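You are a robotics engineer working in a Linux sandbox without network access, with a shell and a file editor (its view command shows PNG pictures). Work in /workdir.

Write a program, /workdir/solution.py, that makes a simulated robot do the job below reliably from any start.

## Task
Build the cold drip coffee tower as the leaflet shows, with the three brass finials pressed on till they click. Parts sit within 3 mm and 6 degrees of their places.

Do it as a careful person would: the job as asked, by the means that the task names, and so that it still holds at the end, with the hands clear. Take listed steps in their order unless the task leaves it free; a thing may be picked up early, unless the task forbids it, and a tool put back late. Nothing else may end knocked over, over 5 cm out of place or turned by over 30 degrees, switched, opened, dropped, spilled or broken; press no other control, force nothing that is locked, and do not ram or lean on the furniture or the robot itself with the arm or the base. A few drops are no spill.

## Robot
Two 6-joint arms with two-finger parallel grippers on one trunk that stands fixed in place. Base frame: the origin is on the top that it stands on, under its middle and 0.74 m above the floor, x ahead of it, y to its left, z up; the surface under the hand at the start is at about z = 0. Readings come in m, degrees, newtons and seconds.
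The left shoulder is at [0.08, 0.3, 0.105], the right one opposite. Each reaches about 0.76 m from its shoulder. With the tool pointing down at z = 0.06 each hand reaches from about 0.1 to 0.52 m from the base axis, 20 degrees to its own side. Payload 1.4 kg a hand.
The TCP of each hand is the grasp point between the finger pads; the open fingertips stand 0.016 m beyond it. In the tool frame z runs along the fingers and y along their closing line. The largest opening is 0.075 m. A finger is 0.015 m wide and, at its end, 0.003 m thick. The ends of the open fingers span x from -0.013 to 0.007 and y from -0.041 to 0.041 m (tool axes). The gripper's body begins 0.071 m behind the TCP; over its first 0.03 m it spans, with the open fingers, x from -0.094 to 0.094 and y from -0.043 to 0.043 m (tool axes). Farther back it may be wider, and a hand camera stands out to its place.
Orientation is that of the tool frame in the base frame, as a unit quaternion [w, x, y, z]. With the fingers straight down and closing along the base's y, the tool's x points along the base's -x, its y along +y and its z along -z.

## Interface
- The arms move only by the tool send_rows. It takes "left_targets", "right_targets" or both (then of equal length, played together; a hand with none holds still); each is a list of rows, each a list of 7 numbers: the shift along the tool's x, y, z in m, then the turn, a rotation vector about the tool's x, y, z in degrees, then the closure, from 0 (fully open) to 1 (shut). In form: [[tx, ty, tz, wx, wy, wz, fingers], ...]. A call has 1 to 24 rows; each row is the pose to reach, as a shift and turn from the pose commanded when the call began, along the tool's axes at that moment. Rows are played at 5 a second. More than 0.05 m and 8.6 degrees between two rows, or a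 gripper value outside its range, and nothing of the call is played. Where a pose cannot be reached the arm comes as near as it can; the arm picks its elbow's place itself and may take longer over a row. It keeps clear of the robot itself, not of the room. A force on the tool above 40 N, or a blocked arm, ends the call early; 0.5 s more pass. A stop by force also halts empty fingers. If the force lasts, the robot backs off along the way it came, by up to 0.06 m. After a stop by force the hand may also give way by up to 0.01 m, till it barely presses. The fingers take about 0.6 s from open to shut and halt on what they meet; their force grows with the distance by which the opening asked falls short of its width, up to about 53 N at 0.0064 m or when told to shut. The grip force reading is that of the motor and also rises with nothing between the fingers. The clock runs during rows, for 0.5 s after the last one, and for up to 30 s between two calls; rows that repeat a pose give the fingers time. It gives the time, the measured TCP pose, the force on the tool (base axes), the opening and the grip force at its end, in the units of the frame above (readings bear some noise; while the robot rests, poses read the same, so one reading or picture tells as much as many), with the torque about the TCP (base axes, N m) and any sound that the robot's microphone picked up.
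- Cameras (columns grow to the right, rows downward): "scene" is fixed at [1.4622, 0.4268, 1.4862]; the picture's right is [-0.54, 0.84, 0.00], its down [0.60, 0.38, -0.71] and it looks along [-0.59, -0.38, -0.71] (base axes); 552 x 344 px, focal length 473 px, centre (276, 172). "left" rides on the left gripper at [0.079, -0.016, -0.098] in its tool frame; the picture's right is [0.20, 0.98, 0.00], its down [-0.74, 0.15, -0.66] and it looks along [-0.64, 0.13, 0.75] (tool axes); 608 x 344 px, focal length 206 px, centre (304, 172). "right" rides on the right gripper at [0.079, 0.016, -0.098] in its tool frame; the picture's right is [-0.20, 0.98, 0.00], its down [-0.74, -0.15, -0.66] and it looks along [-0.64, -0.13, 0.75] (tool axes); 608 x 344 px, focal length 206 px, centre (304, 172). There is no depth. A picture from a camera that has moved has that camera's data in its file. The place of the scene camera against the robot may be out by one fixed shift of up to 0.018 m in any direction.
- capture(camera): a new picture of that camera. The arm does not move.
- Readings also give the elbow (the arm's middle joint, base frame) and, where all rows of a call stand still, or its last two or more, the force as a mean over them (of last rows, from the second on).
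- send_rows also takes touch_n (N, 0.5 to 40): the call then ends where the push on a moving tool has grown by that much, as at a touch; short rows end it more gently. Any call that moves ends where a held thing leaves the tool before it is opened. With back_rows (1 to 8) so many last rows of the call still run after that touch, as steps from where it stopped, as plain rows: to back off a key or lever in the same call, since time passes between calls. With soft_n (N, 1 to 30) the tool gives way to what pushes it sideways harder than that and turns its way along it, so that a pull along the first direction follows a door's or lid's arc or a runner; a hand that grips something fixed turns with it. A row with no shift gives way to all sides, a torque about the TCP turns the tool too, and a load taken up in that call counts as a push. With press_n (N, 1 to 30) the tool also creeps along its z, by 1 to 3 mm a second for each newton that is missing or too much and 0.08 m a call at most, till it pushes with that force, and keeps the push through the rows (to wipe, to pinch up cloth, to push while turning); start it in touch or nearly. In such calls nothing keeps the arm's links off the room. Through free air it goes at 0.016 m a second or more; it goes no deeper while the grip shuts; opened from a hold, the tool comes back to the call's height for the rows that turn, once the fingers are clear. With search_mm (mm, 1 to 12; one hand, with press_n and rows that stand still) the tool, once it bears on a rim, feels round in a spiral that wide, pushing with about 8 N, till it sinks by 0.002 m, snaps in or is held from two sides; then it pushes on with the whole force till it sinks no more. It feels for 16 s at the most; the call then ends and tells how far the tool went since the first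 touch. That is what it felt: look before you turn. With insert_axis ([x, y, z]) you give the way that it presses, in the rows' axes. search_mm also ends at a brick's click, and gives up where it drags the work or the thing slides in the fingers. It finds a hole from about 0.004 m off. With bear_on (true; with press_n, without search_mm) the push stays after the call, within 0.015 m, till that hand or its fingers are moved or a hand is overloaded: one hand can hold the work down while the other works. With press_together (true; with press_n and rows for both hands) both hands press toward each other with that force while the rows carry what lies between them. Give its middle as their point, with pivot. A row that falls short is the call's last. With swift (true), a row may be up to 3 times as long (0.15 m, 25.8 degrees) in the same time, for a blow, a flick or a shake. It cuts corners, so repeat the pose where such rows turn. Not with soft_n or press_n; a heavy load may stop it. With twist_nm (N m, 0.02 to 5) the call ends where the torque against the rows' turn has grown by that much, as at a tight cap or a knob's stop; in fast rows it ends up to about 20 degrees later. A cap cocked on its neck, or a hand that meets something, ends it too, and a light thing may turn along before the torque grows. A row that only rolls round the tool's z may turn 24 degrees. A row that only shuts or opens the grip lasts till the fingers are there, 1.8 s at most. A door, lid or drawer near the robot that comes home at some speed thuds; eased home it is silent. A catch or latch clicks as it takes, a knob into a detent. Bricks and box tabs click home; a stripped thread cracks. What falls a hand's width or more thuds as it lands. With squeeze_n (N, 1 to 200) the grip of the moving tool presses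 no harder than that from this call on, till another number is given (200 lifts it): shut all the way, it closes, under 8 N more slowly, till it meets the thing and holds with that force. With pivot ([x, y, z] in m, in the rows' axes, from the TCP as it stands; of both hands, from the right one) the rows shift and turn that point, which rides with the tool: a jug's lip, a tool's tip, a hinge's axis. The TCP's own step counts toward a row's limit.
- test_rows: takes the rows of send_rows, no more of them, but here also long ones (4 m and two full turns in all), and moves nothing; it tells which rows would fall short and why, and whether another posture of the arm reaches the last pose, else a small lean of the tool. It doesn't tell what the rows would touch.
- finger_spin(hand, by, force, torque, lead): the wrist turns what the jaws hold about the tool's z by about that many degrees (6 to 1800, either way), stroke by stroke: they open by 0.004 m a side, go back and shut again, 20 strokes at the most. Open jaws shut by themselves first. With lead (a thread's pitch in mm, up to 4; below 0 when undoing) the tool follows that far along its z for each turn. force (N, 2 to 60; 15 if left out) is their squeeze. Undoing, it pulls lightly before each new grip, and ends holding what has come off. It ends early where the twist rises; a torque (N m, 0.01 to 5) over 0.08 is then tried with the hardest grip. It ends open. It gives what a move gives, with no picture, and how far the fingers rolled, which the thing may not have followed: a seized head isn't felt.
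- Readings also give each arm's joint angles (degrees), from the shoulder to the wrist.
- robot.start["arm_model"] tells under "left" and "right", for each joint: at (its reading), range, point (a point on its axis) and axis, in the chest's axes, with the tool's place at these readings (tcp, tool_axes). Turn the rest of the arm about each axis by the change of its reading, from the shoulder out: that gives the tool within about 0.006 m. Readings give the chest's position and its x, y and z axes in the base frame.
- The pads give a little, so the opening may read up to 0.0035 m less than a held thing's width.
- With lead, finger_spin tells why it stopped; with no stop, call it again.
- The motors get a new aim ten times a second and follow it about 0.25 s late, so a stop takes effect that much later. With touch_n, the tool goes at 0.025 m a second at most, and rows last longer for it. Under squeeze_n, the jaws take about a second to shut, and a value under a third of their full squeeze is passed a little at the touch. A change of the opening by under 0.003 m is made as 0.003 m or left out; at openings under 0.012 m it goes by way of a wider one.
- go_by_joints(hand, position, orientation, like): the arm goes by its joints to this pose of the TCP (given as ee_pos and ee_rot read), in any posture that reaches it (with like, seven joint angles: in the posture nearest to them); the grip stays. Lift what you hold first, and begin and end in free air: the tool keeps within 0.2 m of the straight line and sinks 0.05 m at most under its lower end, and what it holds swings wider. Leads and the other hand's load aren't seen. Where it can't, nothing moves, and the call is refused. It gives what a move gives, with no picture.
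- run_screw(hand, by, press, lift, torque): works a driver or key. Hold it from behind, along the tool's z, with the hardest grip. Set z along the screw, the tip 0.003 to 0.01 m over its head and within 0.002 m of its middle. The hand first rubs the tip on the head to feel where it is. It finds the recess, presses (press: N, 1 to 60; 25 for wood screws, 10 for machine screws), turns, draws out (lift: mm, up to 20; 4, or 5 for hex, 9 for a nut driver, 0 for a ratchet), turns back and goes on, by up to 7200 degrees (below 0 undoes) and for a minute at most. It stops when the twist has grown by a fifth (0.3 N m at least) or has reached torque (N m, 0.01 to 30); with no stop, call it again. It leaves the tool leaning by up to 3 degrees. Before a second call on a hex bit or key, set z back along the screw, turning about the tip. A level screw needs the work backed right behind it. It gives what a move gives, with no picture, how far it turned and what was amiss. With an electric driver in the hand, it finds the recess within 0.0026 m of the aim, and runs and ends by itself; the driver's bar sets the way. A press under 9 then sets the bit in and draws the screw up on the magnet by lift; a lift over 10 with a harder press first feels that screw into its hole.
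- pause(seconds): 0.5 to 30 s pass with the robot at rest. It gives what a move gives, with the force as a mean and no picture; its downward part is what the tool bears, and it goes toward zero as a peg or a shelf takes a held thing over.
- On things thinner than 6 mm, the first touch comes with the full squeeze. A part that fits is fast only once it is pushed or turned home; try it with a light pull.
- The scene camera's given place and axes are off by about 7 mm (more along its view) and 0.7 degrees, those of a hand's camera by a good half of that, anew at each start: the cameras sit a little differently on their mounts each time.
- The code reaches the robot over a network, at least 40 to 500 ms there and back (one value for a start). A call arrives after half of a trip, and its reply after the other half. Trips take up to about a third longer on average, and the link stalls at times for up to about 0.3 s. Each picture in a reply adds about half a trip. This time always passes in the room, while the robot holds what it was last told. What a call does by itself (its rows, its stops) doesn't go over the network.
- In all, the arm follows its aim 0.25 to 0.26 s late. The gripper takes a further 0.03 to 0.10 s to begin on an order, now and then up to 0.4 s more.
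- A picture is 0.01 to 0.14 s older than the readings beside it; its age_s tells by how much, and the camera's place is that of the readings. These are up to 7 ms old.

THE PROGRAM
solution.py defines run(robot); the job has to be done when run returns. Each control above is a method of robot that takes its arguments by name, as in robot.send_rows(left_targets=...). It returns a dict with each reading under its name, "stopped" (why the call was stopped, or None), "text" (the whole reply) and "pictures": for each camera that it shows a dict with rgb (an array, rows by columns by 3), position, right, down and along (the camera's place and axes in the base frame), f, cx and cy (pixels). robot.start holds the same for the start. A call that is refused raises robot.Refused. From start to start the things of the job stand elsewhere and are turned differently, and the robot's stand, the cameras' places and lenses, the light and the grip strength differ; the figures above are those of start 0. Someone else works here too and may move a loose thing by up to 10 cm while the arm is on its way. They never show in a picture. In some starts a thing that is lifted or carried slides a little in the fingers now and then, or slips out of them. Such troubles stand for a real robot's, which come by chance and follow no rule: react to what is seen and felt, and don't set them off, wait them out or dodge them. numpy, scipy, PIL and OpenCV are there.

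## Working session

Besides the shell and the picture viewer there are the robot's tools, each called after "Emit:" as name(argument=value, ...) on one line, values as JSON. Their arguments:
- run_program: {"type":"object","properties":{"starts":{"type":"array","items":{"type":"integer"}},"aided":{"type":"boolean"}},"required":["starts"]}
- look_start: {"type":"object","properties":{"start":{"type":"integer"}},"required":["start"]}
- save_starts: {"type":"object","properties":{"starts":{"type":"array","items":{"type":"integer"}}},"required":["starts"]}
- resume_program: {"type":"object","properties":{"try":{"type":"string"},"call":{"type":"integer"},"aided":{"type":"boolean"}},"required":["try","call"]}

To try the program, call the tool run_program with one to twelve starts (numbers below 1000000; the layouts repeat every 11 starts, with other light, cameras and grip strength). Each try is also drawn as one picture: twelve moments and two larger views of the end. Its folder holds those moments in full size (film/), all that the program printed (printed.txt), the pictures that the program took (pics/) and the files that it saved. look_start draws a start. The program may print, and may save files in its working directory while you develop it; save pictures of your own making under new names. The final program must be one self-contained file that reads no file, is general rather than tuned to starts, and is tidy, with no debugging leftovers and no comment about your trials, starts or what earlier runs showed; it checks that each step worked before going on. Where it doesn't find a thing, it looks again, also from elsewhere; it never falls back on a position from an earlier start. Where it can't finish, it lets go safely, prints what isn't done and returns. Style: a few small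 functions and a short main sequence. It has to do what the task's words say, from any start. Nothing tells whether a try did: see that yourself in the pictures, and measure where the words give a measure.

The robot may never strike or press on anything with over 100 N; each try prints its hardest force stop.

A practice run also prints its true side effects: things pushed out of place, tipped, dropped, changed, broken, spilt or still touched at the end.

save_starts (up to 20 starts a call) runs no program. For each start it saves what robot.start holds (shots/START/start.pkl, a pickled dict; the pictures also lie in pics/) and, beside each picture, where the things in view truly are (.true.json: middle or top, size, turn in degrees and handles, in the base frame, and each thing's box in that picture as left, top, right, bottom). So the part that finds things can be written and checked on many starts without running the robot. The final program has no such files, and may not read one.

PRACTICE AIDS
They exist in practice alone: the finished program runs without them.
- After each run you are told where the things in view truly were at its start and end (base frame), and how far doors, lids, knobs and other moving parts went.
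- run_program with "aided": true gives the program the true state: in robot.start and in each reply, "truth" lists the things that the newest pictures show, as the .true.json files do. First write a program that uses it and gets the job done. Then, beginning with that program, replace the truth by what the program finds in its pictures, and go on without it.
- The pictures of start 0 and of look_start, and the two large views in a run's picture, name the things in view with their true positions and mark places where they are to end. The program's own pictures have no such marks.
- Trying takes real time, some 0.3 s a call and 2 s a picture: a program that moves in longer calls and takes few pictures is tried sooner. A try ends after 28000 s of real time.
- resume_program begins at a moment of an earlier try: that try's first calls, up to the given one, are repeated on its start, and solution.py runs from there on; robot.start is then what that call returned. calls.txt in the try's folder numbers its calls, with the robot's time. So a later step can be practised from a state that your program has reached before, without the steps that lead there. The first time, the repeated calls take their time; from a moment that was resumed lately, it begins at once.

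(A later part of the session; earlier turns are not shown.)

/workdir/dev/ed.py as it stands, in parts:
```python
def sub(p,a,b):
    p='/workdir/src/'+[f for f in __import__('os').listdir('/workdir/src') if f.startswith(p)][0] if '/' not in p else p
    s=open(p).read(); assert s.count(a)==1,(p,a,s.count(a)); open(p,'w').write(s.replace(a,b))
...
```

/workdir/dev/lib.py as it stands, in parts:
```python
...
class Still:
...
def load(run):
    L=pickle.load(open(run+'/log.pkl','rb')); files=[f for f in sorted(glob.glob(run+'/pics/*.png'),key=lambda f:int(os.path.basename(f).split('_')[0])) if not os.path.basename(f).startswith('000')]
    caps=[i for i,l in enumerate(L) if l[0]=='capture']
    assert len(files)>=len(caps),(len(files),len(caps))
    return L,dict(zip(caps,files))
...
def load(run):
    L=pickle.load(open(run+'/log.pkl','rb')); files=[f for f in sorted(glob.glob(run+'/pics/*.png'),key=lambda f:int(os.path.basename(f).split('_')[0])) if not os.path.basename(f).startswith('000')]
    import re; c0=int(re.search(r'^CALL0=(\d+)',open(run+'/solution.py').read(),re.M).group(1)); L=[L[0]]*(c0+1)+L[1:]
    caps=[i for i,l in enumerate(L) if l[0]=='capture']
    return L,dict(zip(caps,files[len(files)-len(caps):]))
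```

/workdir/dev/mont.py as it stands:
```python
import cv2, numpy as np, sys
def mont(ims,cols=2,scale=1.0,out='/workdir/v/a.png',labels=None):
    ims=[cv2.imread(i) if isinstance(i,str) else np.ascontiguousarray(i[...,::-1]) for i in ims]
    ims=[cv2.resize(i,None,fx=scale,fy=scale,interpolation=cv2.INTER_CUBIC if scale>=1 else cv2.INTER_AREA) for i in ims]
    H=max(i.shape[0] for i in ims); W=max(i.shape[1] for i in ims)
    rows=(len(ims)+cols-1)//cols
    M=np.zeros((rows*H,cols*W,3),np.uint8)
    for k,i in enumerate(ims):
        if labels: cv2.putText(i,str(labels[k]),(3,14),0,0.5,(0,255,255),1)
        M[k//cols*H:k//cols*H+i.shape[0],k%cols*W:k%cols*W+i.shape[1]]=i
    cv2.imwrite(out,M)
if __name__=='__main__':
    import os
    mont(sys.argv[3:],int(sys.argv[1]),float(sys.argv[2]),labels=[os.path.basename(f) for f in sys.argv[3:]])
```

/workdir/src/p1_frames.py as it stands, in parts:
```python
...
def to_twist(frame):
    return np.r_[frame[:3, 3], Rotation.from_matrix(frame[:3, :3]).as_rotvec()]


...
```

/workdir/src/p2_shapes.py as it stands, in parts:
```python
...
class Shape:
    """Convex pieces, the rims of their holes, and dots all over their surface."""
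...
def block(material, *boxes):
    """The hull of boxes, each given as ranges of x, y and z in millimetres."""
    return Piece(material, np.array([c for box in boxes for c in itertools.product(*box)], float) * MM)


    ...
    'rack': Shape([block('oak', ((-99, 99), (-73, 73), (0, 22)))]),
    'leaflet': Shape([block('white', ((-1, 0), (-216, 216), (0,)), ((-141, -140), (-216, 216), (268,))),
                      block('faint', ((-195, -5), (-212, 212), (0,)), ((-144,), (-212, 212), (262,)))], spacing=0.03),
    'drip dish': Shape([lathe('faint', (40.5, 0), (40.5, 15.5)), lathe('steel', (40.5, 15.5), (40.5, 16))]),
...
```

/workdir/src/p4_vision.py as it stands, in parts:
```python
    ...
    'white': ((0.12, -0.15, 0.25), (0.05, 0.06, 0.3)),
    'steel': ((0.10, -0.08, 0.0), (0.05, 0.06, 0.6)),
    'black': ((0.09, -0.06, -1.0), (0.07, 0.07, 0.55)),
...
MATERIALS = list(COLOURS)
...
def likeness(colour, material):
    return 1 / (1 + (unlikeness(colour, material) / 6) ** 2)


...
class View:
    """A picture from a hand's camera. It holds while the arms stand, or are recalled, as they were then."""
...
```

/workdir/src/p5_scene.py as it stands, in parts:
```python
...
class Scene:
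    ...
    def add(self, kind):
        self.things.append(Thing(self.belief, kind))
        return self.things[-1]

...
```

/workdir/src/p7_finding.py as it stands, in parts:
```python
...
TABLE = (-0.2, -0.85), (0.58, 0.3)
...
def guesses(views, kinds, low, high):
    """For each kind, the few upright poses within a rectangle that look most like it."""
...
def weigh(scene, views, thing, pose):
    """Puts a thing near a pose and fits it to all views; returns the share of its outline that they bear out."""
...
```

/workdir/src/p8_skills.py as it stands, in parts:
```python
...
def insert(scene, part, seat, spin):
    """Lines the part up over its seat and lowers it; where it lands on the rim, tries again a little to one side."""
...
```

```bash
cd /workdir; cat src/p8* src/p9*
```

```text
# ---------------------------------------------------------------- picking

# In millimetres: the grasp's offset from the part's axis, the height of the fingertips on the part,
# the width held and the opening to come and go with; then the tool's tilts to choose from.
Grip = collections.namedtuple('Grip', 'offset tips width opening tilts')
GRIPS = {
    'base': Grip(-51.6, 19.5, 19, 36, (0, 10)),
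    'drip dish': Grip(40, 6.5, 1.5, 22, (10, 20, 0)),
    'carafe': Grip(0, 77, 46, 70, (20, 30, 10)),
    'funnel': Grip(0, 10, 52, 75, (20, 10, 30, 0)),
    'pale post': Grip(0, 100, 18, 38, (25, 32, 40, 50)),
    'shelf': Grip(-37.2, 2, 35.5, 49, (25, 30, 35, 40, 43)),
    'coffee cylinder': Grip(0, 70, 56, 75, (35, 45, 55)),
    'filter': Grip(0, 50, 12, 24, (36, 40, 44)),
    'spreader': Grip(0, 7, 56, 75, (35, 40, 45)),
    'dark post': Grip(0, 70, 18, 38, (35, 42, 50, 60)),
    'finial': Grip(0, 5, 20, 38, (55, 52, 48)),
    'globe': Grip(0, 84, 48, 72, (58, 54, 64)),
    'lid': Grip(0, 7, 54, 75, (52, 50, 47)),
    'needle': Grip(0, 106, 20, 38, (80, 85, 76)),
}
PAD = 0.009  # from the TCP to the middle of the pads
LIFT = 0.015  # how far the hand and its load keep over a part as they come and go


def grasp(kind, side, tilt):
    """The tool's frame in the part's."""
    grip = GRIPS[kind]
    height = (grip.tips + 7 * np.cos(np.radians(tilt)) + 6.3 * np.sin(np.radians(tilt))) * MM
    return shift(grip.offset * MM, 0, height) @ pointing(side, tilt) @ shift(z=-PAD)


def clearance(kind):
    """How far the open fingers must rise to be clear of the part."""
    return SHAPES[kind].high[2] - GRIPS[kind].tips * MM + 0.004


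def easiest(space, kind, pose, hold, depth, mouth=None):
    """The spin of a pose in which a part is best reached with this hold, there and straight above, and how easily.

    Up to the depth the tool should keep its tilt, and its camera should see the mouth, if there is one.
    """
    frames = pose @ spins(kind)
    upright = shift(z=np.array([0, depth + 0.004, max(depth, clearance(kind)) + LIFT])) @ frames[:, None] @ hold
    tools = space.arm.relieved(upright, upright)
    tipped = np.degrees(norm((tools - upright)[:, 1, :3, 2], axis=1))
    strain = np.nan_to_num(norm((space.arm.reach(tools[:, 0])[:, 4:] - [90, 0]) / 90, axis=1))
    ease = np.minimum(space.ease(tools), 1.2 - tipped / 6) * (1 - 0.1 * strain)
    if mouth is not None:
        cameras = space.arm.camera_at(tools[:, 1])
        for number in np.flatnonzero(ease > 0):
            seen = (off_centre(cameras[number, None], mouth)[0] < 1.1
                    and space.open_view(cameras[number, :3, 3], mouth, 0.01, space.touched))
            ease[number] *= 1 if seen else 0.7
    return ease.max(), spins(kind)[ease.argmax()]


def choose(scene, kind, parts, seat):
    """The part to take, its spin and the hold on it that suit both the pick and the seat."""
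    arm, grip, options = scene.arms['right'], GRIPS[kind], []
    fingers = [(jaws(grip.opening * MM), np.eye(4))]
    for (rank, tilt), side in itertools.product(enumerate(grip.tilts), (90, -90)[:1 + bool(grip.offset)]):
        hold = grasp(kind, side, tilt)
        placing, _ = easiest(Space(scene, arm, [seat.holder], fingers), kind, seat.pose, hold, seat.depth, seat.mouth)
        for part in parts:
            picking, spin = easiest(Space(scene, arm, [part, part.parent], fingers), kind, part.pose, hold, 0.01)
            options.append((min(1.5 * picking, placing) * (1 - 0.04 * rank) + 0.05 * picking, part, spin, hold, tilt, picking, placing))
    ease, part, spin, hold, *info = max(options, key=lambda option: option[0])
    say('choose', kind, np.array(info), part.pose[:3, 3])
    if ease <= 0:
        raise Trouble('no way to hold the ' + kind)
    part.rest = part.rest @ spin
    return part, hold


def observe(scene, arm, things):
    """Fits things, then whatever else is near, to a new picture; returns the share found of each one's outline."""
    view = look(scene, arm)
    view.fit(arm.fingers)
    shares = [view.fit(thing) for thing in things]
    for other in scene.things:
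        if other.known and other not in things and norm(other.pose[:3, 3] - things[0].pose[:3, 3]) < 0.22:
            view.fit(other, need=0.65)
    return np.array(shares, float)


def take_hold(scene, part, hold):
    """Brings the open fingers down round a part, checking on the way that it is there, and shuts them."""
    arm, grip, top = scene.arms['right'], GRIPS[part.kind], clearance(part.kind)
    above = shift(z=top + LIFT) @ part.pose @ hold
    set_jaws(scene, arm, grip.opening * MM)
    travel(scene, arm, arm.reach(arm.relieved(above, above)))
    for height in (top / 2 + 0.003, 0):
        part.loosen(spread(0.5 if part.built else 1.5, 0, 0, 0))
        share, = observe(scene, arm, [part])
        say('pick', round(share, 2), (to_twist(inv(part.pose) @ arm.pose @ inv(hold)) * 1000).round(1))
        if not share > 0.45:
            settle(scene, arm, arm.fingers, above, 0.004)
            raise Missing(part)
        settle(scene, arm, arm.fingers, shift(z=height) @ part.pose @ hold, 0.0012 + height / 4)
    set_jaws(scene, arm, 0)
    say('closed', arm.opening, (to_twist(inv(part.pose) @ arm.pose @ inv(hold)) * 1000).round(1))
    if abs(arm.opening - grip.width * MM) > min(0.005, grip.width * MM * 0.3 + 0.0025) or arm.opening < 0.0008:
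        let_go(scene, part)
        raise Missing(part)


def let_go(scene, part):
    """Opens the fingers and lifts them clear of the part."""
    arm = scene.arms['right']
    arm.load = None
    set_jaws(scene, arm, GRIPS[part.kind].opening * MM)
    settle(scene, arm, arm.fingers, shift(z=clearance(part.kind) + LIFT) @ arm.pose, 0.004, 0.006)


def pick(scene, part, hold):
    arm = scene.arms['right']
    take_hold(scene, part, hold)
    arm.load, arm.width = part, arm.opening
    rise = 0.02 if part.parent is scene.belief else 0.02 + max(part.parent.shape.high[2] - part.pose[2, 3], 0)
    part.put(arm.fingers, arm.pose @ inv(hold), spread(1.5, 1.5, 1.5, 1.5), shift(*(arm.pose @ [0, 0, PAD, 1])[:3]))
    glide(scene, arm, shift(z=rise) @ arm.pose, 0.004)
    say('lifted', arm.opening, observe(scene, arm, [part]).round(2), (scene.belief.mean[part.slot] * 1000).round(1))


# ---------------------------------------------------------------- placing

PECKS = [0, 0, *(0.0016 * np.exp(2j * np.pi * np.arange(5) / 5)), *(0.003 * np.exp(2j * np.pi * np.arange(0.5, 6) / 6))]


def misfit(part, seat):
    """The part's foot in the seat's frame, and how far it leans."""
    local = inv(seat.pose) @ part.pose
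    return local[:3, 3], lean(local)


def watch(scene, part, seat, spin, across):
    """Brings the left camera to where it sees the seat's mouth and is out of the right arm's way."""
    arm, watcher, expected = scene.arms['right'], scene.arms['left'], []
    for height in (0, clearance(part.kind) + LIFT):
        tool = shift(z=height) @ seat.pose @ spin @ inv(part.pose) @ arm.pose
        frames = arm.frames(arm.reach(arm.relieved(tool, tool)))
        expected += arm.bodies(frames)[1:] + [(jaws(GRIPS[part.kind].opening * MM), frames[6])]
    space = Space(scene, watcher, expected=expected)
    travel(scene, watcher, viewpoint(space, seat.mouth, 0.19, 28, across, part.shape.high[0] + 0.01, [part, seat.holder]))


def inspect(scene, part, seat, tag=''):
    """Looks at a part and its holder with both hands' cameras; returns the best share found of each one's outline."""
    right, left = scene.arms['right'], scene.arms['left']
    shares = [observe(scene, right, [seat.holder, part]), observe(scene, left, [seat.holder, part, right.fingers])[:2]]
    foot, tilt = misfit(part, seat)
    rel = adjoint(inv(shift(*seat.mouth))) @ (part.jacobian - seat.holder.jacobian)
    say(tag, np.ravel(shares).round(2), (foot * 1000).round(1), round(tilt, 1), 'sd', (1000 * np.sqrt(np.diag(rel @ scene.belief.cov @ rel.T))[:3]).round(1), 'lag', (right.command - right.joints).round(1))
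    return np.fmax(*shares)


def doubt(part, seat):
    """The level direction in which the part's foot is least surely known against its seat, times that spread."""
    effect = (adjoint(inv(shift(*part.pose[:3, 3]))) @ (part.jacobian - seat.holder.jacobian))[:2]
    variance, axes = np.linalg.eigh(effect @ part.belief.cov @ effect.T)
    return axes[:, 1] * np.sqrt(variance[1])


def lower(scene, part, seat, aim):
    """Lowers the part into its seat, a deep one in stages; returns whether it got there."""
    arm = scene.arms['right']
    for height in [*np.arange(seat.depth - 0.01, 0.02, -0.03), 0]:
        goal = seat.pose @ shift(z=height - 0.002) @ aim
        glide(scene, arm, arm.relieved(goal @ inv(part.pose) @ arm.pose, goal), 0.003)
        part.loosen(spread(0.5, 0.5, 0.5, 0.5))
        inspect(scene, part, seat, 'down')
        if misfit(part, seat)[0][2] > height + np.clip(seat.depth / 2, 0.003, 0.006):
            return False
    return True


def insert(scene, part, seat, spin):
    """Lines the part up over its seat and lowers it; where it lands on the rim, tries again a little to one side."""
    arm = scene.arms['right']
    for attempt, peck in enumerate(PECKS):
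        aim = shift(peck.real, peck.imag) @ spin
        if attempt == 1:
            watch(scene, part, seat, spin, seat.mouth - scene.arms['left'].camera.pose[:3, 3])
        for _ in range(3):
            settle(scene, arm, part, seat.pose @ shift(z=seat.depth + 0.004) @ aim, 0.0008)
            inspect(scene, part, seat, 'near')
            if norm(misfit(part, seat)[0][:2] - aim[:2, 3]) < 0.0009:
                break
        if lower(scene, part, seat, aim):
            return
        push(scene, arm, part.pose[:3, 3], np.zeros(3))
        settle(scene, arm, part, shift(z=0.005) @ part.pose, 0.002)
    raise Trouble(f'the {part.kind} does not go in')


def pressing_hold(scene, part):
    """The hold on a seated finial that leaves the wrist the most room to press."""
    arm, options = scene.arms['right'], []
    space = Space(scene, arm, [part, part.parent], [(jaws(GRIPS[part.kind].opening * MM), np.eye(4))])
    for tilt, spin in itertools.product(range(50, 76, 5), turn('z', np.arange(0, 360, 5))):
        tool = part.pose @ spin @ grasp(part.kind, 0, tilt)
        joints = arm.reach(tool)
        if arm.headroom(joints) > 5:
            give = yielding(arm, joints, part.pose[:3, 3], [0, 0, -1])[3]
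            force = (LIMITS[1, 3] - arm.reading_for(joints)[3]) / give
            ease = space.ease(np.array([[tool, shift(z=clearance(part.kind) + LIFT) @ tool]]))[0]
            options.append((min(force / 24, 1) + 0.4 * min(ease, 0.7) - 9 * (ease <= 0) - 0.001 * (tilt + abs(joints[4] - 90)), inv(part.pose) @ tool, tilt, force, ease))
    say('pressing', np.array(max(options, key=lambda option: option[0])[2:]))
    return max(options, key=lambda option: option[0])[1]


def press_home(scene, part):
    """Takes a seated finial anew and presses it straight down, harder and harder, until it clicks."""
    arm, clicks = scene.arms['right'], scene.clicks
    take_hold(scene, part, pressing_hold(scene, part))
    for force in (5, 10, 14, 17, 20, 23, 26):
        reply = push(scene, arm, part.pose[:3, 3], [0, 0, -force])
        say('press', force, reply['right_ft_force'], (arm.pose[:3, 3] * 1000).round(1), arm.command.round(1), (arm.command - arm.joints).round(1))
        if scene.clicks > clicks:
            break
    for force in (force / 2, 2, 0):
        push(scene, arm, part.pose[:3, 3], [0, 0, -force])
    let_go(scene, part)
    return scene.clicks > clicks


def place(scene, part, seat):
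    arm, grip = scene.arms['right'], GRIPS[part.kind]
    hold, fingers = inv(part.pose) @ arm.pose, [(jaws(grip.opening * MM), np.eye(4))]
    ease, spin = easiest(Space(scene, arm, [seat.holder], fingers), part.kind, seat.pose, hold, seat.depth, seat.mouth)
    if ease <= 0:
        raise Trouble(f'the {part.kind} is held so that it cannot be put in')
    above = seat.pose @ shift(z=seat.depth + LIFT) @ spin
    travel(scene, arm, arm.reach(arm.relieved(above @ hold, above)))
    watch(scene, part, seat, spin, seat.mouth - arm.camera.pose[:3, 3])
    part.loosen(spread(1.5, 1.5, 1.5, 1.5))
    inspect(scene, part, seat, 'hover')
    if norm(doubt(part, seat)) > 0.001:
        watch(scene, part, seat, spin, doubt(part, seat))
        inspect(scene, part, seat, 'hover2')
    insert(scene, part, seat, spin)
    part.put(seat.holder, seat.pose, spread(1, 2, 1, 1))
    let_go(scene, part)
    if not inspect(scene, part, seat, 'after')[1] > 0.3:
        raise Trouble(f'the {part.kind} is not in its place')


# ---------------------------------------------------------------- the job

# What goes on what; in millimetres, the height of its foot over that of its holder, and how deep it engages.
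Step = collections.namedtuple('Step', 'name kind on hole height depth')
STEPS = [
    Step('drip dish', 'drip dish', 'base', None, 19, 5),
    Step('carafe', 'carafe', 'drip dish', None, 3, 13),
    Step('funnel', 'funnel', 'carafe', None, 80, 8),
    *[Step(f'pale post {hole + 1}', 'pale post', 'base', hole, 10, 14) for hole in range(3)],
    Step('lower shelf', 'shelf', 'base', None, 149, 26),
    Step('coffee cylinder', 'coffee cylinder', 'lower shelf', None, -8, 20),
    Step('filter', 'filter', 'coffee cylinder', None, 24, 71),
    Step('spreader', 'spreader', 'coffee cylinder', None, 89, 6),
    *[Step(f'dark post {hole + 1}', 'dark post', 'lower shelf', hole, 12, 14) for hole in range(3)],
    Step('upper shelf', 'shelf', 'lower shelf', None, 127, 22),
    *[Step(f'finial {hole + 1}', 'finial', 'upper shelf', hole, 12, 10) for hole in range(3)],
    Step('globe', 'globe', 'upper shelf', None, -4, 16),
    Step('lid', 'lid', 'globe', None, 92, 6),
    Step('needle', 'needle', 'lid', None, -87, 104),
]


class Seat:
    """The place where a part belongs, riding on its holder."""

    def __init__(self, holder, step):
        self.holder, self.depth = holder, step.depth * MM
        self.offset = shift(z=step.height * MM) @ (np.eye(4) if step.hole is None else HOLES[step.hole])

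    @property
    def pose(self):
        return self.holder.pose @ self.offset

    @property
    def mouth(self):
        return (self.pose @ shift(z=self.depth))[:3, 3]


def roomier(scene, base):
    """A pose close to the base's own, and clear of other things, in which the arm is least cramped as it builds."""
    x, y, angle = np.mgrid[-0.045:0.046:0.005, -0.045:0.046:0.005, -24:25:4].reshape(3, -1)
    moved = np.hypot(x, y) + 0.0003 * abs(angle)
    poses, moved = (shift(x, y) @ base.pose @ turn('z', angle))[moved < 0.046], moved[moved < 0.046]
    reach = norm((poses[:, None] @ [np.eye(4), *HOLES])[..., :2, 3] - SHOULDER, axis=-1)
    outline = base.shape.pieces[0].corners + [0, 0, 0.003]
    gap = np.min([other.shape.distance(carry(inv(other.pose) @ poses, outline)).min(1)
                  for other in scene.things if other.known and other is not base], axis=0)
    merit = np.minimum(reach[:, 1:].min(1), 0.19) + 0.5 * np.minimum(reach[:, 0], 0.235) - 0.15 * moved
    return poses[np.argmax(merit - 2 * np.maximum(0.02 - gap, 0))]


def drag(scene, base, goal):
    """Takes the base by the web on its leading side and draws it over the table."""
    arm, start, options = scene.arms['right'], base.pose, []
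    space = Space(scene, arm, [base], [(jaws(GRIPS['base'].opening * MM), np.eye(4))])
    for spin, side, tilt in itertools.product(spins('base'), (90, -90), GRIPS['base'].tilts):
        hold = spin @ grasp('base', side, tilt)
        ease = space.ease(np.array([[shift(z=z) @ pose @ hold for pose in (start, goal) for z in (0, 0.025)]]))[0]
        options.append((min(ease, 1) + 0.3 * unit(hold[:2, 3]) @ unit((inv(start) @ goal)[:2, 3]) - 0.005 * tilt - 9 * (ease <= 0), hold))
    merit, hold = max(options, key=lambda option: option[0])
    say('drag', merit, start[:3, 3], to_twist(inv(start) @ goal))
    take_hold(scene, base, hold)
    for share in np.linspace(0, 1, 2 + int(apart(start, goal) / 0.005))[1:]:
        settle(scene, arm, arm.fingers, start @ from_twist(share * to_twist(inv(start) @ goal)) @ hold, 0.004)
        say('dragging', round(share, 2), (to_twist(inv(goal @ hold) @ arm.pose) * 1000).round(1), arm.reply['right_ft_force'], arm.opening, (arm.command - arm.joints).round(1))
    push(scene, arm, goal[:3, 3], np.zeros(3))
    base.put(scene.belief, goal, spread(6, 0, 0, 6))
    let_go(scene, base)
    say('dragged', observe(scene, arm, [base]), to_twist(inv(goal) @ base.pose))


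def make_room(scene):
    """Draws the base a little away from the right shoulder if need be, and numbers its holes, the nearest last."""
    base = next(thing for thing in scene.things if thing.kind == 'base')
    goal = roomier(scene, base)
    if apart(base.pose, goal) > 0.006:
        drag(scene, base, goal)
    base.rest = base.rest @ min(spins('base'), key=lambda spin: norm((base.pose @ spin @ HOLES[2])[:2, 3] - SHOULDER))


def build(scene, step):
    seat = Seat(next(thing for thing in scene.things if thing.built == step.on), step)
    for _ in range(3):
        travel(scene, scene.arms['left'], PARKED['left'])
        part, hold = choose(scene, step.kind, [thing for thing in scene.things if thing.kind == step.kind and not thing.built], seat)
        try:
            pick(scene, part, hold)
        except Missing as missing:
            relocate(scene, part if part.parent is scene.belief else part.parent)
            continue
        place(scene, part, seat)
        part.built = step.name
        if step.kind == 'finial':
            say('clicked', press_home(scene, part))
        return
    raise Trouble(f'the {step.kind} cannot be picked up')
```

```bash
cd /workdir; cat dev/go.py dev/s2.py dev/wrap.py dev/ed.py dev/lib.py; ls dev
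```

```text
"""python3 dev/go.py LAST [run step]: builds solution.py for the truth-started test, optionally resumed"""
import sys,glob,base64,zlib,os
os.chdir('/workdir'); last=int(sys.argv[1]); res,call='',0
if len(sys.argv)>2:
    f=glob.glob(f'runs/{sys.argv[2]}/snap/step{int(sys.argv[3]):02d}_*.pkl')[0]; call=int(f.split('_')[-1][:-4])
    res=base64.b64encode(zlib.compress(open(f,'rb').read())).decode(); print('resume',sys.argv[2],'call',call)
open('/tmp/cfg.py','w').write(f'LAST={last}\nCALL0={call}\nRESUME={res!r}\n')
os.system('dev/mk.sh /tmp/cfg.py dev/s2.py '+os.environ.get('EXTRA',''))
def run(robot):
    robot=_Proxy(robot); step=None
    try:
        if RESUME: 
            import base64,zlib; scene=_restore(_pickle.loads(zlib.decompress(base64.b64decode(RESUME))),robot); DEV['n']=CALL0
        else:
            scene=Scene(robot); survey(scene); snapshot(scene,f"step99_{DEV['n']}")
        if not any(t.built=='drip dish' for t in scene.things): make_room(scene)
        for i,step in enumerate(STEPS[:LAST]):
            if any(t.built==step.name for t in scene.things): continue
            snapshot(scene,f"step{i:02d}_{DEV['n']}"); say('STEP',step.name)
            build(scene,step)
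        snapshot(scene,f"step{LAST:02d}_{DEV['n']}")
        for hand,arm in scene.arms.items(): travel(scene,arm,PARKED[hand])
        print('done; clicks',scene.clicks)
    except Exception as e: say(_tb.format_exc()); print('FAILED',step and step.name,repr(e)[:200])
    finally: robot.capture(camera='scene'); finish()


# ======== development wrapper
import pickle as _pickle, time as _time, os as _os, traceback as _tb, sys as _sys
np.set_printoptions(precision=4, suppress=True, linewidth=200)
DEV = {'n': 0, 'log': [], 'scene': None, 'truth': None, 't0': _time.time(), 'snap': True, 'time_s': 0, 'fits': []}
class _Proxy:
    def __init__(s, robot):
        s.robot, s.start, s.Refused = robot, robot.start, robot.Refused
        DEV['truth'] = robot.start.get('truth'); DEV['log'].append(('start', {}, robot.start))
    def __getattr__(s, name):
        def call(**kw):
            r = getattr(s.robot, name)(**kw); DEV['n'] += 1
            DEV['time_s'] = r.get('time_s', DEV['time_s'])
            if r.get('truth'): DEV['truth'] = r['truth']
            q = dict(r); q['pictures'] = {c: {k: v for k, v in p.items() if k != 'rgb'} for c, p in (r.get('pictures') or {}).items()}
            DEV['log'].append((name, kw, q))
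            if r.get('stopped'): say('STOPPED', r['stopped'])
            for line in r.get('text', '').split('\n'):
                if 'heard' in line or 'short' in line: say('TEXT', line)
            return r
        return call
def say(*a):
    with open('say.txt', 'a') as f: print(f"[{DEV['n']} {DEV['time_s']:.0f}s {_time.time()-DEV['t0']:.0f}r]", *a, file=f)
def _state(scene):
    own = [t for a in scene.arms.values() for t in (a.camera, a.fingers)]
    objs = [scene.belief] + list(scene.arms.values()) + own + scene.things + [scene.mast.camera, scene.mast]
    ref = lambda v: ('@', objs.index(v)) if isinstance(v, (Thing, Arm, Belief, Mast)) else v
    dump = lambda o: {k: ref(v) for k, v in o.__dict__.items() if k not in ('shape', 'cached', 'robot', 'reply', 'arms', 'things')}
    return [dump(o) for o in objs + [scene]]
def _restore(state, robot=None):
    scene = Scene.__new__(Scene)
    objs = [Belief.__new__(Belief)] + [Arm.__new__(Arm) for _ in range(2)] + [Thing.__new__(Thing) for _ in range(len(state) - 4)]
    mast = 'mast' in state[-1]
    if mast: objs[-1] = Mast.__new__(Mast)
    for o, d in zip(objs + [scene], state):
        o.__dict__.update({k: objs[v[1]] if isinstance(v, tuple) and len(v) == 2 and isinstance(v[0], str) and v[0] == '@' else v for k, v in d.items()})
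    if mast: objs = objs[:-2]
    for t in objs[3:]: t.shape = SHAPES.get(t.kind)
    for a in objs[1:3]: a.cached = (None, None); a.fingers.shape = jaws(round(a.opening, 4)); a.reply = {a.hand + '_joint angles': np.insert(a.joints, 2, 0), a.hand + '_opening': a.opening}
    scene.robot, scene.arms, scene.things = robot, {a.hand: a for a in objs[1:3]}, objs[7:]
    scene.belief.cov = scene.belief.cov.astype(float); scene.__dict__.setdefault('clicks', 0)
    return scene
def snapshot(scene, name):
    _os.makedirs('snap', exist_ok=True); _pickle.dump(_state(scene), open(f'snap/{name}.pkl', 'wb'))
_look = look
def look(scene, arm):
    view = _look(scene, arm); DEV['scene'] = scene
    if DEV['snap']: snapshot(scene, f"{DEV['n']:03d}_{arm.hand}")
    return view
def truths():
    T = DEV['truth'] or []; return T['things'] if isinstance(T, dict) else T
def finish():
    _pickle.dump(DEV['log'], open('log.pkl', 'wb')); print('cpu', round(_time.process_time()), 'real', round(_time.time() - DEV['t0']))
def sub(p,a,b):
    p='/workdir/src/'+[f for f in __import__('os').listdir('/workdir/src') if f.startswith(p)][0] if '/' not in p else p
    s=open(p).read(); assert s.count(a)==1,(p,a,s.count(a)); open(p,'w').write(s.replace(a,b))
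def cut(p,a,b,new):
    """replaces from a up to (not including) b; b None = to the end"""
    p='/workdir/src/'+[f for f in __import__('os').listdir('/workdir/src') if f.startswith(p)][0] if '/' not in p else p
    s=open(p).read(); assert s.count(a)==1,(p,a,s.count(a)); i=s.index(a); j=len(s) if b is None else s.index(b,i+1); open(p,'w').write(s[:i]+new+s[j:])
import sys, os, glob, pickle, time
sys.path.insert(0,'/workdir/dev'); os.chdir('/workdir')
for _f in sorted(glob.glob('/workdir/src/p*.py')): exec(compile(open(_f).read(),_f,'exec'))
np.set_printoptions(precision=4,suppress=True,linewidth=200)
from mont import mont
def overlay(view,things,S=2,crop=None,gamma=0.8,marks=True):
    im=cv2.resize((255*(view.picture['rgb']/255.)**gamma).astype(np.uint8),None,fx=S,fy=S,interpolation=cv2.INTER_CUBIC)
    for t in things:
        if not t.parent: continue
        P,uv,n,m,room=view.contour(t)
        if not len(P): continue
        off,b=view.edges(uv,n,m,room,1.5)
        for p,o,bb in zip(uv,off,b):
            c=(0,255,0) if abs(o)<0.8 and bb>0.35 else (255,0,0)
            cv2.circle(im,tuple((((p+0.5)*S-0.5)*16).astype(int).tolist()),int(16*(0.6 if S<3 else 1)),c,-1,cv2.LINE_AA,4)
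    if crop is not None: x0,y0,x1,y1=[int(v*S) for v in crop]; im=im[max(y0,0):y1,max(x0,0):x1]
    return im
KIND={'tower base':'base','tower shelf':'shelf','drip dish':'drip dish','small carafe':'carafe','white funnel':'funnel','pale post':'pale post','dark post':'dark post','coffee cylinder':'coffee cylinder','steel filter':'filter','red spreader':'spreader','water globe':'globe','globe lid':'lid','drip needle':'needle','brass finial':'finial'}
def truth_pose(t):
    k=KIND.get(t['name'])
    if k is None: return None,None
    c=np.array(t['centre']); T=shift(c[0],c[1],t['foot_top_z'][0])
    if k in('base','shelf'): T=T@turn('z',t['yaw']+90)@shift(x=-0.01675)
    return k,T
def tlist(r):
    T=r['truth']; return T['things'] if isinstance(T,dict) else T
def replay(run):
    """yields (index, merged reply, hand, picture) for captures; calls on_read for moves"""
    L=pickle.load(open(run+'/log.pkl','rb')); return L
exec(open('/workdir/dev/wrap.py').read()); look=_look
class Still:
    def __init__(s,start): s.start=start
def load(run):
    L=pickle.load(open(run+'/log.pkl','rb')); files=[f for f in sorted(glob.glob(run+'/pics/*.png'),key=lambda f:int(os.path.basename(f).split('_')[0])) if not os.path.basename(f).startswith('000')]
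    caps=[i for i,l in enumerate(L) if l[0]=='capture']
    assert len(files)>=len(caps),(len(files),len(caps))
    return L,dict(zip(caps,files))
def picture(L,files,i):
    h=L[i][1]['camera']; return dict(L[i][2]['pictures'][h],rgb=cv2.imread(files[i])[...,::-1].copy())
def views(run,scene=None):
    L,files=load(run); sc=scene or Scene(Still(L[0][2]))
    for h,a in sc.arms.items(): View(sc,a,L[0][2]['pictures'][h]).fit(a.fingers)
    yield sc
    for i,(name,kw,r) in enumerate(L):
        if i and 'right_ee_pos' in r:
            for a in sc.arms.values(): a.read(r)
        if name=='capture': yield View(sc,sc.arms[kw['camera']],picture(L,files,i))
def all_truth(run):
    L=pickle.load(open(run+'/log.pkl','rb')); T={}
    for _,_,r in L:
        if r.get('truth'):
            for t in tlist(r): T.setdefault((t['name'],tuple(t['centre'])),t)
    return list(T.values())
_runs={}
def snap(run,i):
    if run not in _runs: _runs[run]=load(run)
    L,files=_runs[run]; h=L[i][1]['camera']; sc=_restore(pickle.load(open(f'{run}/snap/{i:03d}_{h}.pkl','rb')))
    return View(sc,sc.arms[h],picture(L,files,i))

state_of,restored=_state,_restore
def load(run):
    L=pickle.load(open(run+'/log.pkl','rb')); files=[f for f in sorted(glob.glob(run+'/pics/*.png'),key=lambda f:int(os.path.basename(f).split('_')[0])) if not os.path.basename(f).startswith('000')]
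    import re; c0=int(re.search(r'^CALL0=(\d+)',open(run+'/solution.py').read(),re.M).group(1)); L=[L[0]]*(c0+1)+L[1:]
    caps=[i for i,l in enumerate(L) if l[0]=='capture']
    return L,dict(zip(caps,files[len(files)-len(caps):]))
a1.py
a10.py
a11.py
a12.py
a13.py
a14.py
a2.py
a3.py
a4.py
a5.py
a6.py
a7.py
a8.py
a9.py
base0.py
c1.py
c2.py
c3.py
cam.py
cam2.py
cv.py
dry.py
e1.py
e2.py
e3.py
e4.py
e5.py
e6.py
ed.py
f1.py
fake.py
go.py
kin.py
lag.py
lf.py
lf2.py
lib.py
lids.py
mk.sh
mont.py
r2.py
reach.py
rect.py
s1.py
s2.py
s3.py
s4.py
shapefit.py
sv.py
t1.py
t2.py
t3.py
t4.py
t5.py
t6.py
t7.py
t8.py
t9.py
vis0.py
wrap.py
```

```bash
cd /workdir; cat dev/lf.py dev/lf2.py dev/dry.py dev/sv.py; ls runs/021_start11 runs/021_start12; cat runs/021_start11/say.txt | tail -20
```

```text
from lib import *
def say(*a): print(*a)
ims=[]
for s in [int(a) for a in sys.argv[1:]]:
    st=pickle.load(open(f'shots/{s}/start.pkl','rb')); sc=Scene(Still(st)); t=sc.add('leaflet'); v=View(sc,sc.mast,st['pictures']['scene']); t0=time.time()
    find(sc,[v],[t],(-0.2,-0.85),(0.58,0.3))
    print(s,t.known and (t.pose[:2,3].round(3),np.degrees(to_twist(t.pose)[5]).round(1)),round(time.time()-t0,1),sc.mast.table_colour)
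    ims.append(overlay(v,[t],1))
mont(ims,3,1)
from lib import *
from scipy.optimize import least_squares
# corners read from the montage: top-left, top-right, bottom-right, bottom-left
C={3:[(28,502-344),(146,440-344),(193,531-344),(98,604-344)],5:[(1140-1104,532-344),(1251-1104,448-344),(1298-1104,527-344),(1211-1104,627-344)],
6:[(0,928-688),(137,803-688),(206,891-688),(115,1030-688)],7:[(588-552,849-688),(718-552,803-688),(754-552,896-688),(637-552,956-688)]}
for s,c in C.items():
    st=pickle.load(open(f'shots/{s}/start.pkl','rb')); sc=Scene(Still(st)); v=View(sc,sc.mast,st['pictures']['scene'])
    def P(p): return carry(shift(p[0],p[1])@turn('z',p[2]),np.array([[-p[4],-p[3],p[5]],[-p[4],p[3],p[5]],[0,p[3],0],[0,-p[3],0]]))
    r=least_squares(lambda p:(v.project(P(p))[0]-c).ravel(),[0,-0.6,0,0.21,0.14,0.27]); print(s,r.x.round(3),abs(r.fun).max().round(1))
    q=P(r.x); m=q.mean(0); ins=np.concatenate([np.linspace(a,b,20) for a,b in zip(q,np.roll(q,1,0))])
    for k in (0.95,0.6,1.1):
        col=sample(v.colour,v.project(m+(ins-m)*k)[0]); print('   ',k,np.percentile(col,[15,50,85],axis=0).T.round(2).tolist())
    col=v.colour[10:60,150:200].reshape(-1,3); print('    wall',np.median(col,axis=0))
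"""dry run of the planning with a perfect robot: python3 dev/dry.py layouts..."""
exec(open('/workdir/dev/lib.py').read())
import io, contextlib
class Fake:
    def __init__(s,sc): s.sc=sc
def send(scene,arm,commands,**o):
    arm.command=np.array(commands[-1]); assert np.isfinite(arm.command).all()
    w=GRIPS[CUR[0]].width*MM if arm.hand=='right' else 0
    arm.read({arm.hand+'_joint angles':np.insert(arm.command,2,0),arm.hand+'_opening':max(w,(1-arm.closure)*0.075),'right_ft_force':0})
    scene.clicks+=1
    return {'text':'click','right_ft_force':0,'stopped':None}
def observe(scene,arm,things): return np.ones(len(things))
CUR=['base']; LOG=[]
def say(*a):
    if a[0]=='choose': LOG.append('t%d %.2f/%.2f'%tuple(a[2]))
    if a[0]=='pressing': LOG.append('P t%d F%.0f e%.2f'%tuple(a[1]))
    if a[0]=='drag': LOG.append(f'drag {a[1]:.2f} {norm(a[3][:3])*1000:.0f}mm {np.degrees(a[3][5]):.0f}deg')
_watch=watch
def watch(scene,part,seat,spin,across):
    _watch(scene,part,seat,spin,across); s=seat.mouth-scene.arms['left'].camera.pose[:3,3]; r=seat.mouth-scene.arms['right'].camera.pose[:3,3]
    LOG.append(f'w{norm(s):.2f} s{np.degrees(np.arcsin(-unit(s)[2])):.0f} a{np.degrees(np.arccos(abs(unit(s[:2])@unit(r[:2])))):.0f} o{off_centre(scene.arms["right"].camera.pose[None],seat.mouth)[0]:.1f}')
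def test(s):
    sc=restored(pickle.load(open(f'/tmp/found{s}.pkl','rb'))); sc.safe_height=0.115; out=[]
    for t in sc.things:
        if t.kind=='base': t.built='base'
    for a in sc.arms.values(): a.command=a.joints; a.closure=0.84*(a.hand=='left'); a.way=np.zeros(6)
    for t in sc.things:
        if t.kind=='leaflet' and t.known: out.append(f'[leaflet {t.pose[:2,3]} {np.degrees(np.arctan2(t.pose[1,0],t.pose[0,0])):.0f}]')
        if t.kind=='leaflet' and s==0: t.parent=None
    t0=time.time(); CUR[0]='base'
    try:
        step=STEPS[0]; LOG.clear(); make_room(sc); b=[t for t in sc.things if t.kind=='base'][0]
        out.append(f'{LOG} centre {norm(b.pose[:2,3]-SHOULDER):.3f} hole {norm((b.pose@HOLES[2])[:2,3]-SHOULDER):.3f}')
        for step in STEPS:
            CUR[0]=step.kind; LOG.clear(); t1=time.time(); build(sc,step); out.append(f'{step.name:16s} {time.time()-t1:3.0f}s '+' '.join(LOG))
    except Trouble as e: out.append(f'{step.name}: FAIL {e} {LOG} '+_tb.format_exc().split('\n')[-9])
    return f'== {s} {time.time()-t0:.0f}s\n'+'\n'.join(out if len(sys.argv)<4 else [o for o in out if o.startswith(('[','dark post 3','finial 3','needle')) or 'FAIL' in o])
if __name__=='__main__':
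    import multiprocessing as mp
    with mp.Pool(2) as p:
        for r in p.imap(test,[int(a) for a in sys.argv[1:]]): print(r,flush=True)
"""python3 dev/sv.py run kind[,kind] radius calls... : refit and overlay, cropped round the first kind"""
from lib import *
def caps(run): return sorted(int(os.path.basename(f).split('_')[0]) for f in glob.glob(run+'/snap/[0-9]*.pkl'))
def show(run,kinds,r,calls,cols=2,W=700,fit=True):
    ims=[]
    for i in calls:
        v=snap(run,i); sc=v.scene; R=sc.arms['right']
        ts=[t for k in kinds for t in sc.things if t.parent and (t.kind==k or t.built==k or k=='load' and t is R.load)]
        if fit: v.fit(v.arm.fingers); sh=[v.fit(t,need=0.3) for t in ts]; print(i,v.arm.hand,np.array(sh,float).round(2))
        m=v.project(carry(R.pose,np.array([[0,0,0.015]])))[0][0]
        m=np.clip(m,[r,r*0.75],[608-r,344-r*0.75])
        im=overlay(v,ts+[R.fingers],4,(m[0]-r,m[1]-r*0.75,m[0]+r,m[1]+r*0.75))
        ims.append(cv2.resize(im,(W,W*3//4),interpolation=cv2.INTER_AREA))
    mont(ims,cols,1,labels=calls)
if __name__=='__main__':
    run='runs/'+sys.argv[1]
    if len(sys.argv)==2: print(caps(run)); sys.exit()
    calls=[int(c) for c in sys.argv[4:]]
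    show(run,sys.argv[2].split(','),float(sys.argv[3]),calls,2 if len(calls)<5 else 3,700 if len(calls)<5 else 500)
runs/021_start11:
calls.txt
film
film.png
log.pkl
pics
printed.txt
say.txt
snap
solution.py

runs/021_start12:
calls.txt
film
film.png
pics
printed.txt
say.txt
snap
solution.py
[458 648s 574r] pick 0.95 [ 1.1 -1.1 42.3  4.1  4.2  0.2]
[460 652s 576r] closed 0.0165 [ 0.   1.4  1.5  3.  -3.8  1.4]
[462 653s 578r] lifted 0.0165 [0.71] [-0.2 -0.1 -0.4  5.5 -6.1 -1.1]
[467 668s 593r] hover [0.69 0.69 0.78 0.89] [ 2.7  2.6 30.3] 0.9 sd [0.2 0.3 0.2] lag [-0.4  0.5 -0.3 -0.  -0.4 -0.4]
[472 671s 597r] near [0.64 0.68 0.78 0.97] [ 0.1 -0.3 19.2] 0.2 sd [0.1 0.2 0.2] lag [ 0.8 -0.1  0.3 -1.   0.6  0.6]
[475 674s 601r] down [0.55 0.74 0.72 0.83] [-1.5 -2.6 -0. ] 1.1 sd [0.1 0.2 0.2] lag [-0.1  0.2  0.1 -0.   0.1 -0.3]
[479 680s 607r] after [0.29 0.88 0.75 0.92] [-0.8  0.4  0.2] 0.4 sd [0.2 0.4 0.2] lag [-0.6  0.3 -0.2  0.5 -0.4 -0.2]
[479 680s 607r] STEP upper shelf
[480 685s 609r] choose shelf [30.     -0.001   0.2294] [ 0.2376 -0.4384  0.    ]
[480 685s 609r] Traceback (most recent call last):
  File "solution.py", line 1523, in run
    build(scene,step)
    ~~~~~^^^^^^^^^^^^
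  File "solution.py", line 1446, in build
    part, hold = choose(scene, step.kind, [thing for thing in scene.things if thing.kind == step.kind and not thing.built], seat)
                 ~~~~~~^^^^^^^^^^^^^^^^^^^^^^^^^^^^^^^^^^^^^^^^^^^^^^^^^^^^^^^^^^^^^^^^^^^^^^^^^^^^^^^^^^^^^^^^^^^^^^^^^^^^^^^^^^
  File "solution.py", line 1184, in choose
    raise Trouble('no way to hold the ' + kind)
<run_path>.Trouble: no way to hold the shelf
```

View /workdir/start0/pics/000_scene.png

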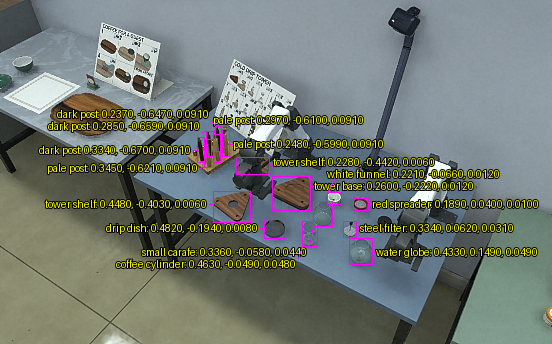

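```bash
cd /workdir; export OMP_NUM_THREADS=1 OPENBLAS_NUM_THREADS=1; cp -r src /tmp/src_bak3; cat > /tmp/e.py <<'EOF'
import sys; sys.path.insert(0,'/workdir/dev')
from ed import *
sub('p2',"""Shape([block('white', ((-1, 0), (-216, 216), (0,)), ((-141, -140), (-216, 216), (268,))),
                      block('faint', ((-195, -5), (-212, 212), (0,)), ((-144,), (-212, 212), (262,)))], spacing=0.03)""",
"""Shape([block('paper', ((-1, 0), (-208, 208), (0,)), ((-145, -144), (-208, 208), (269,))),
                      block('faint', ((-195, -5), (-204, 204), (0,)), ((-148,), (-204, 204), (262,)))], spacing=0.03)""")
sub('p4',"""    'steel':""","""    'paper': ((0.135, -0.155, 0.45), (0.025, 0.025, 0.13)),
    'steel':""")
EOF
python3 /tmp/e.py; python3 dev/lf.py 0 1 2 3 4 5 6 7 8 9 10
```

```text
0 False 0.5 [ 93.4268 114.3016 131.0855]
1 (array([ 0.007, -0.662]), np.float64(-0.6)) 0.7 [ 88.6975 100.5643 117.0217]
2 False 0.5 [ 85.1134  98.1878 113.7094]
3 False 0.6 [ 70.0486  84.9848 100.4866]
4 False 0.6 [ 99.4187 111.7905 127.5946]
5 False 0.6 [103.1771 122.6101 145.212 ]
6 False 0.6 [ 91.0064 107.5233 129.1636]
7 False 0.6 [ 76.068   89.8891 103.076 ]
8 False 0.6 [ 81.0735  94.1357 114.4082]
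9 False 0.5 [ 89.0164 100.1891 119.6426]
10 (array([-0.027, -0.572]), np.float64(3.8)) 0.7 [ 77.5995  91.8266 109.5972]
```

View /workdir/v/a.png

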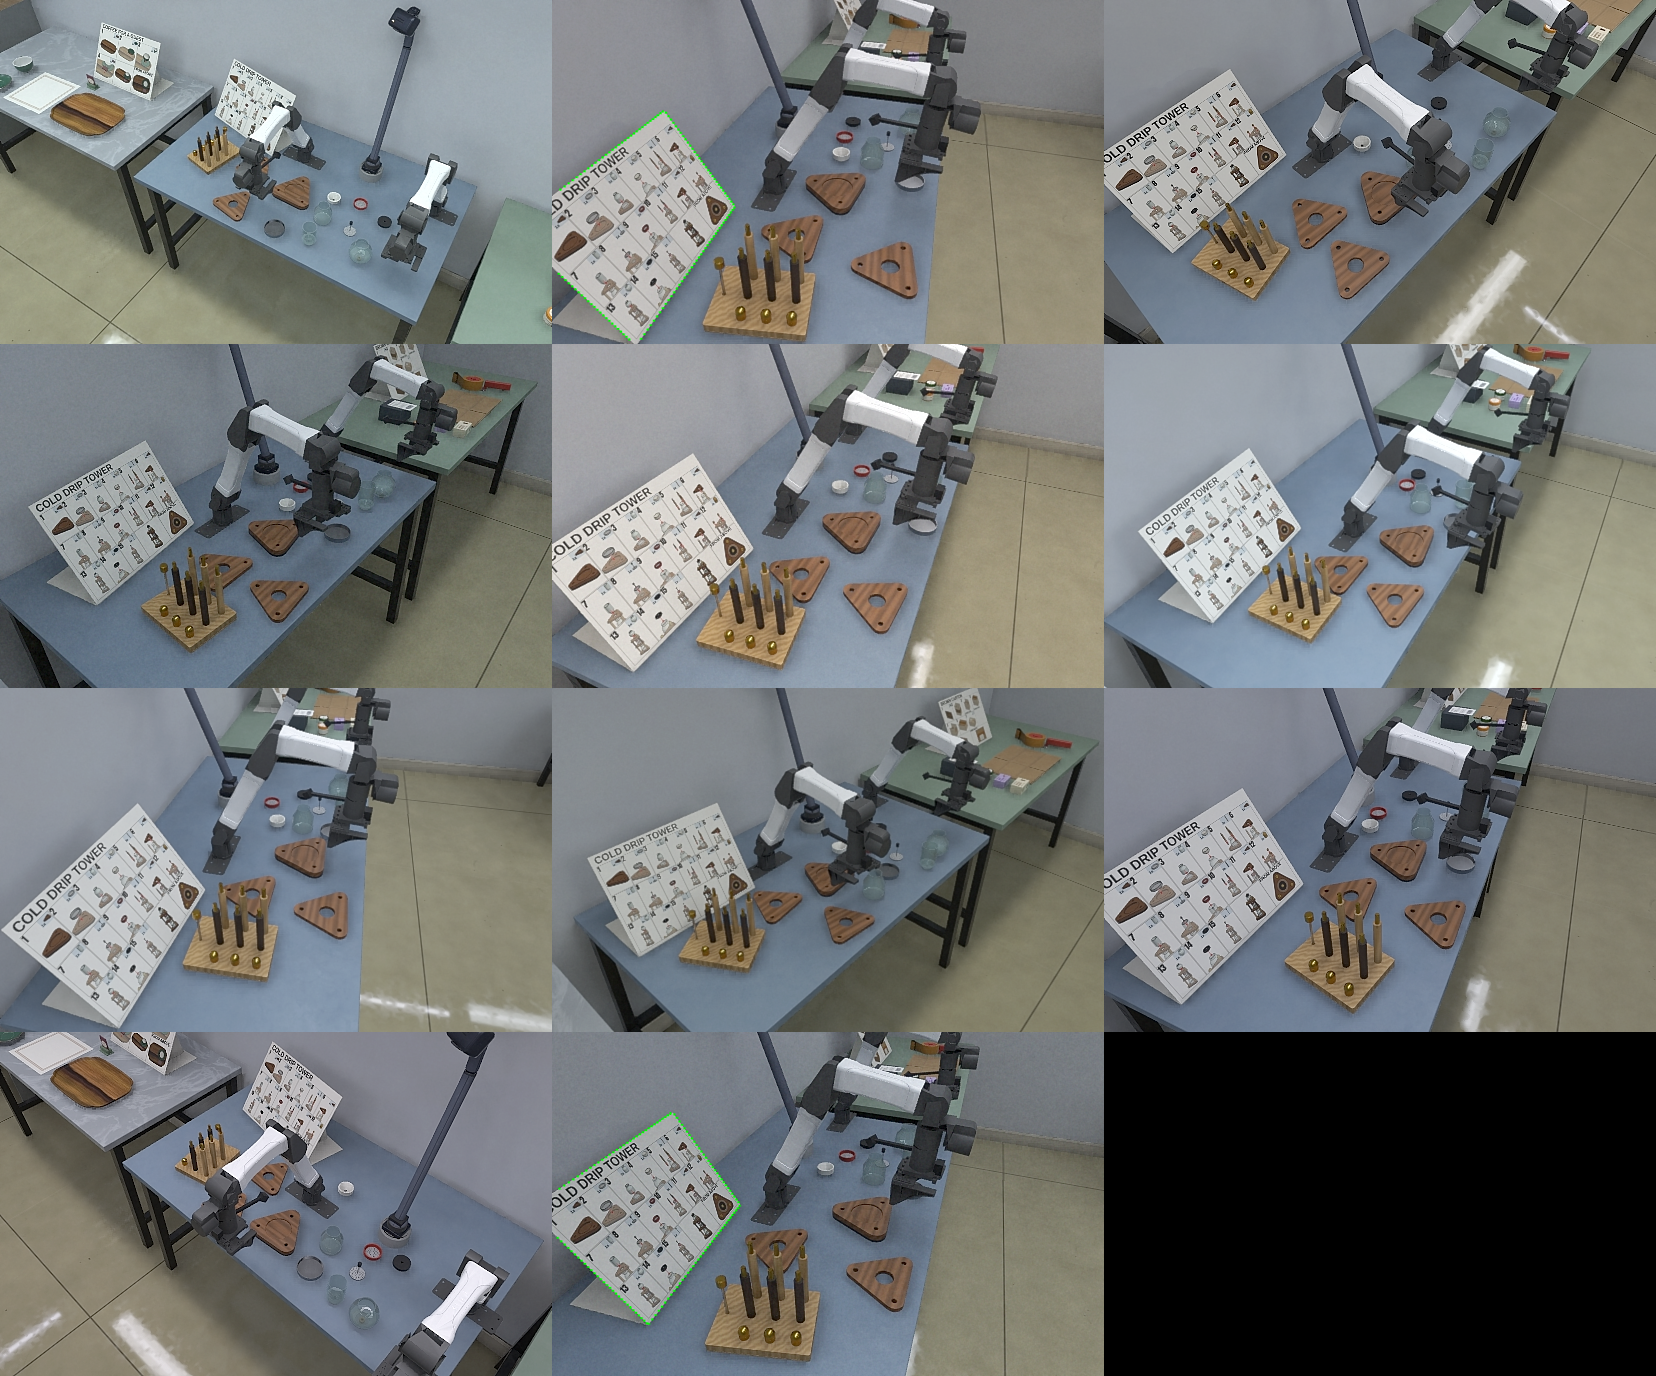

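```bash
cd /workdir; export OMP_NUM_THREADS=1 OPENBLAS_NUM_THREADS=1; cat > dev/lf3.py <<'EOF'
from lib import *
ims=[]
for s in [int(a) for a in sys.argv[1:]]:
    st=pickle.load(open(f'shots/{s}/start.pkl','rb')); sc=Scene(Still(st)); t=sc.add('leaflet'); v=View(sc,sc.mast,st['pictures']['scene'])
    m=likeness(v.colour,MATERIALS.index('paper'))
    ims.append(np.dstack([m*255]*3).astype(np.uint8))
    out=[]
    for k,p in guesses([v],['leaflet'],*TABLE):
        before=sc.belief.mean.copy(),sc.belief.cov.copy()
        w=weigh(sc,[v],t,p); out.append(f'{p[:2,3].round(2)} {np.degrees(to_twist(p)[5]):.0f} -> {w:.2f}'); t.parent=None; sc.belief.mean,sc.belief.cov=before
    print(s,out)
mont(ims,3,0.8)
EOF
python3 dev/lf3.py 0 1 2 3 4 5 6 7 8 9 10
```

```text
0 ['[ 0.08 -0.55] 150 -> 0.18', '[ 0.19 -0.4 ] 150 -> 0.14', '[ 0.02 -0.35] 105 -> 0.21', '[ 0.21 -0.66] -105 -> 0.24']
1 ['[-0.05 -0.85] -165 -> 0.23', '[ 0.19 -0.81] 90 -> 0.08', '[-0.18 -0.74] 135 -> 0.25', '[ 0.04 -0.68] -15 -> 0.56']
2 ['[ 0.02 -0.44] 150 -> 0.13', '[-0.16 -0.63] 180 -> 0.33', '[-0.14 -0.81] 165 -> 0.39', '[ 0.02 -0.7 ] -165 -> 0.21']
3 ['[ 0.1  -0.72] -165 -> 0.24', '[ 0.08 -0.55] 165 -> 0.19', '[-0.11 -0.63] 75 -> 0.27', '[ 0.3  -0.63] 15 -> 0.20']
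4 ['[-0.11 -0.72] 165 -> 0.24', '[-0.01 -0.85] 180 -> 0.38', '[ 0.23 -0.83] 75 -> 0.37', '[ 0.1  -0.72] -30 -> 0.09']
5 ['[-0.2 -0.7] -150 -> 0.11', '[-0.07 -0.83] -120 -> 0.12', '[ 0.02 -0.63] -15 -> 0.25', '[-0.14 -0.5 ] 75 -> 0.17']
6 ['[-0.05 -0.81] 180 -> 0.32', '[ 0.17 -0.83] 90 -> 0.38', '[ 0.54 -0.7 ] 90 -> 0.19', '[-0.03 -0.63] 150 -> 0.20']
7 ['[ 0.12 -0.66] 180 -> 0.30', '[ 0.12 -0.83] 180 -> 0.28', '[-0.05 -0.68] 90 -> 0.22', '[ 0.06 -0.5 ] 180 -> 0.29']
8 ['[-0.16 -0.79] 135 -> 0.29', '[-0.03 -0.68] 120 -> 0.31', '[ 0.04 -0.85] -165 -> 0.14', '[ 0.25 -0.85] 60 -> 0.34']
9 ['[ 0.04 -0.57] -90 -> 0.21', '[-0.07 -0.37] 150 -> 0.12', '[-0.16 -0.57] 180 -> 0.28', '[ 0.1  -0.42] -30 -> 0.15']
10 ['[-0.09 -0.83] -135 -> 0.16', '[-0.18 -0.68] 120 -> 0.23', '[-0.03 -0.57] 0 -> 0.93', '[ 0.23 -0.76] 60 -> 0.33']
```

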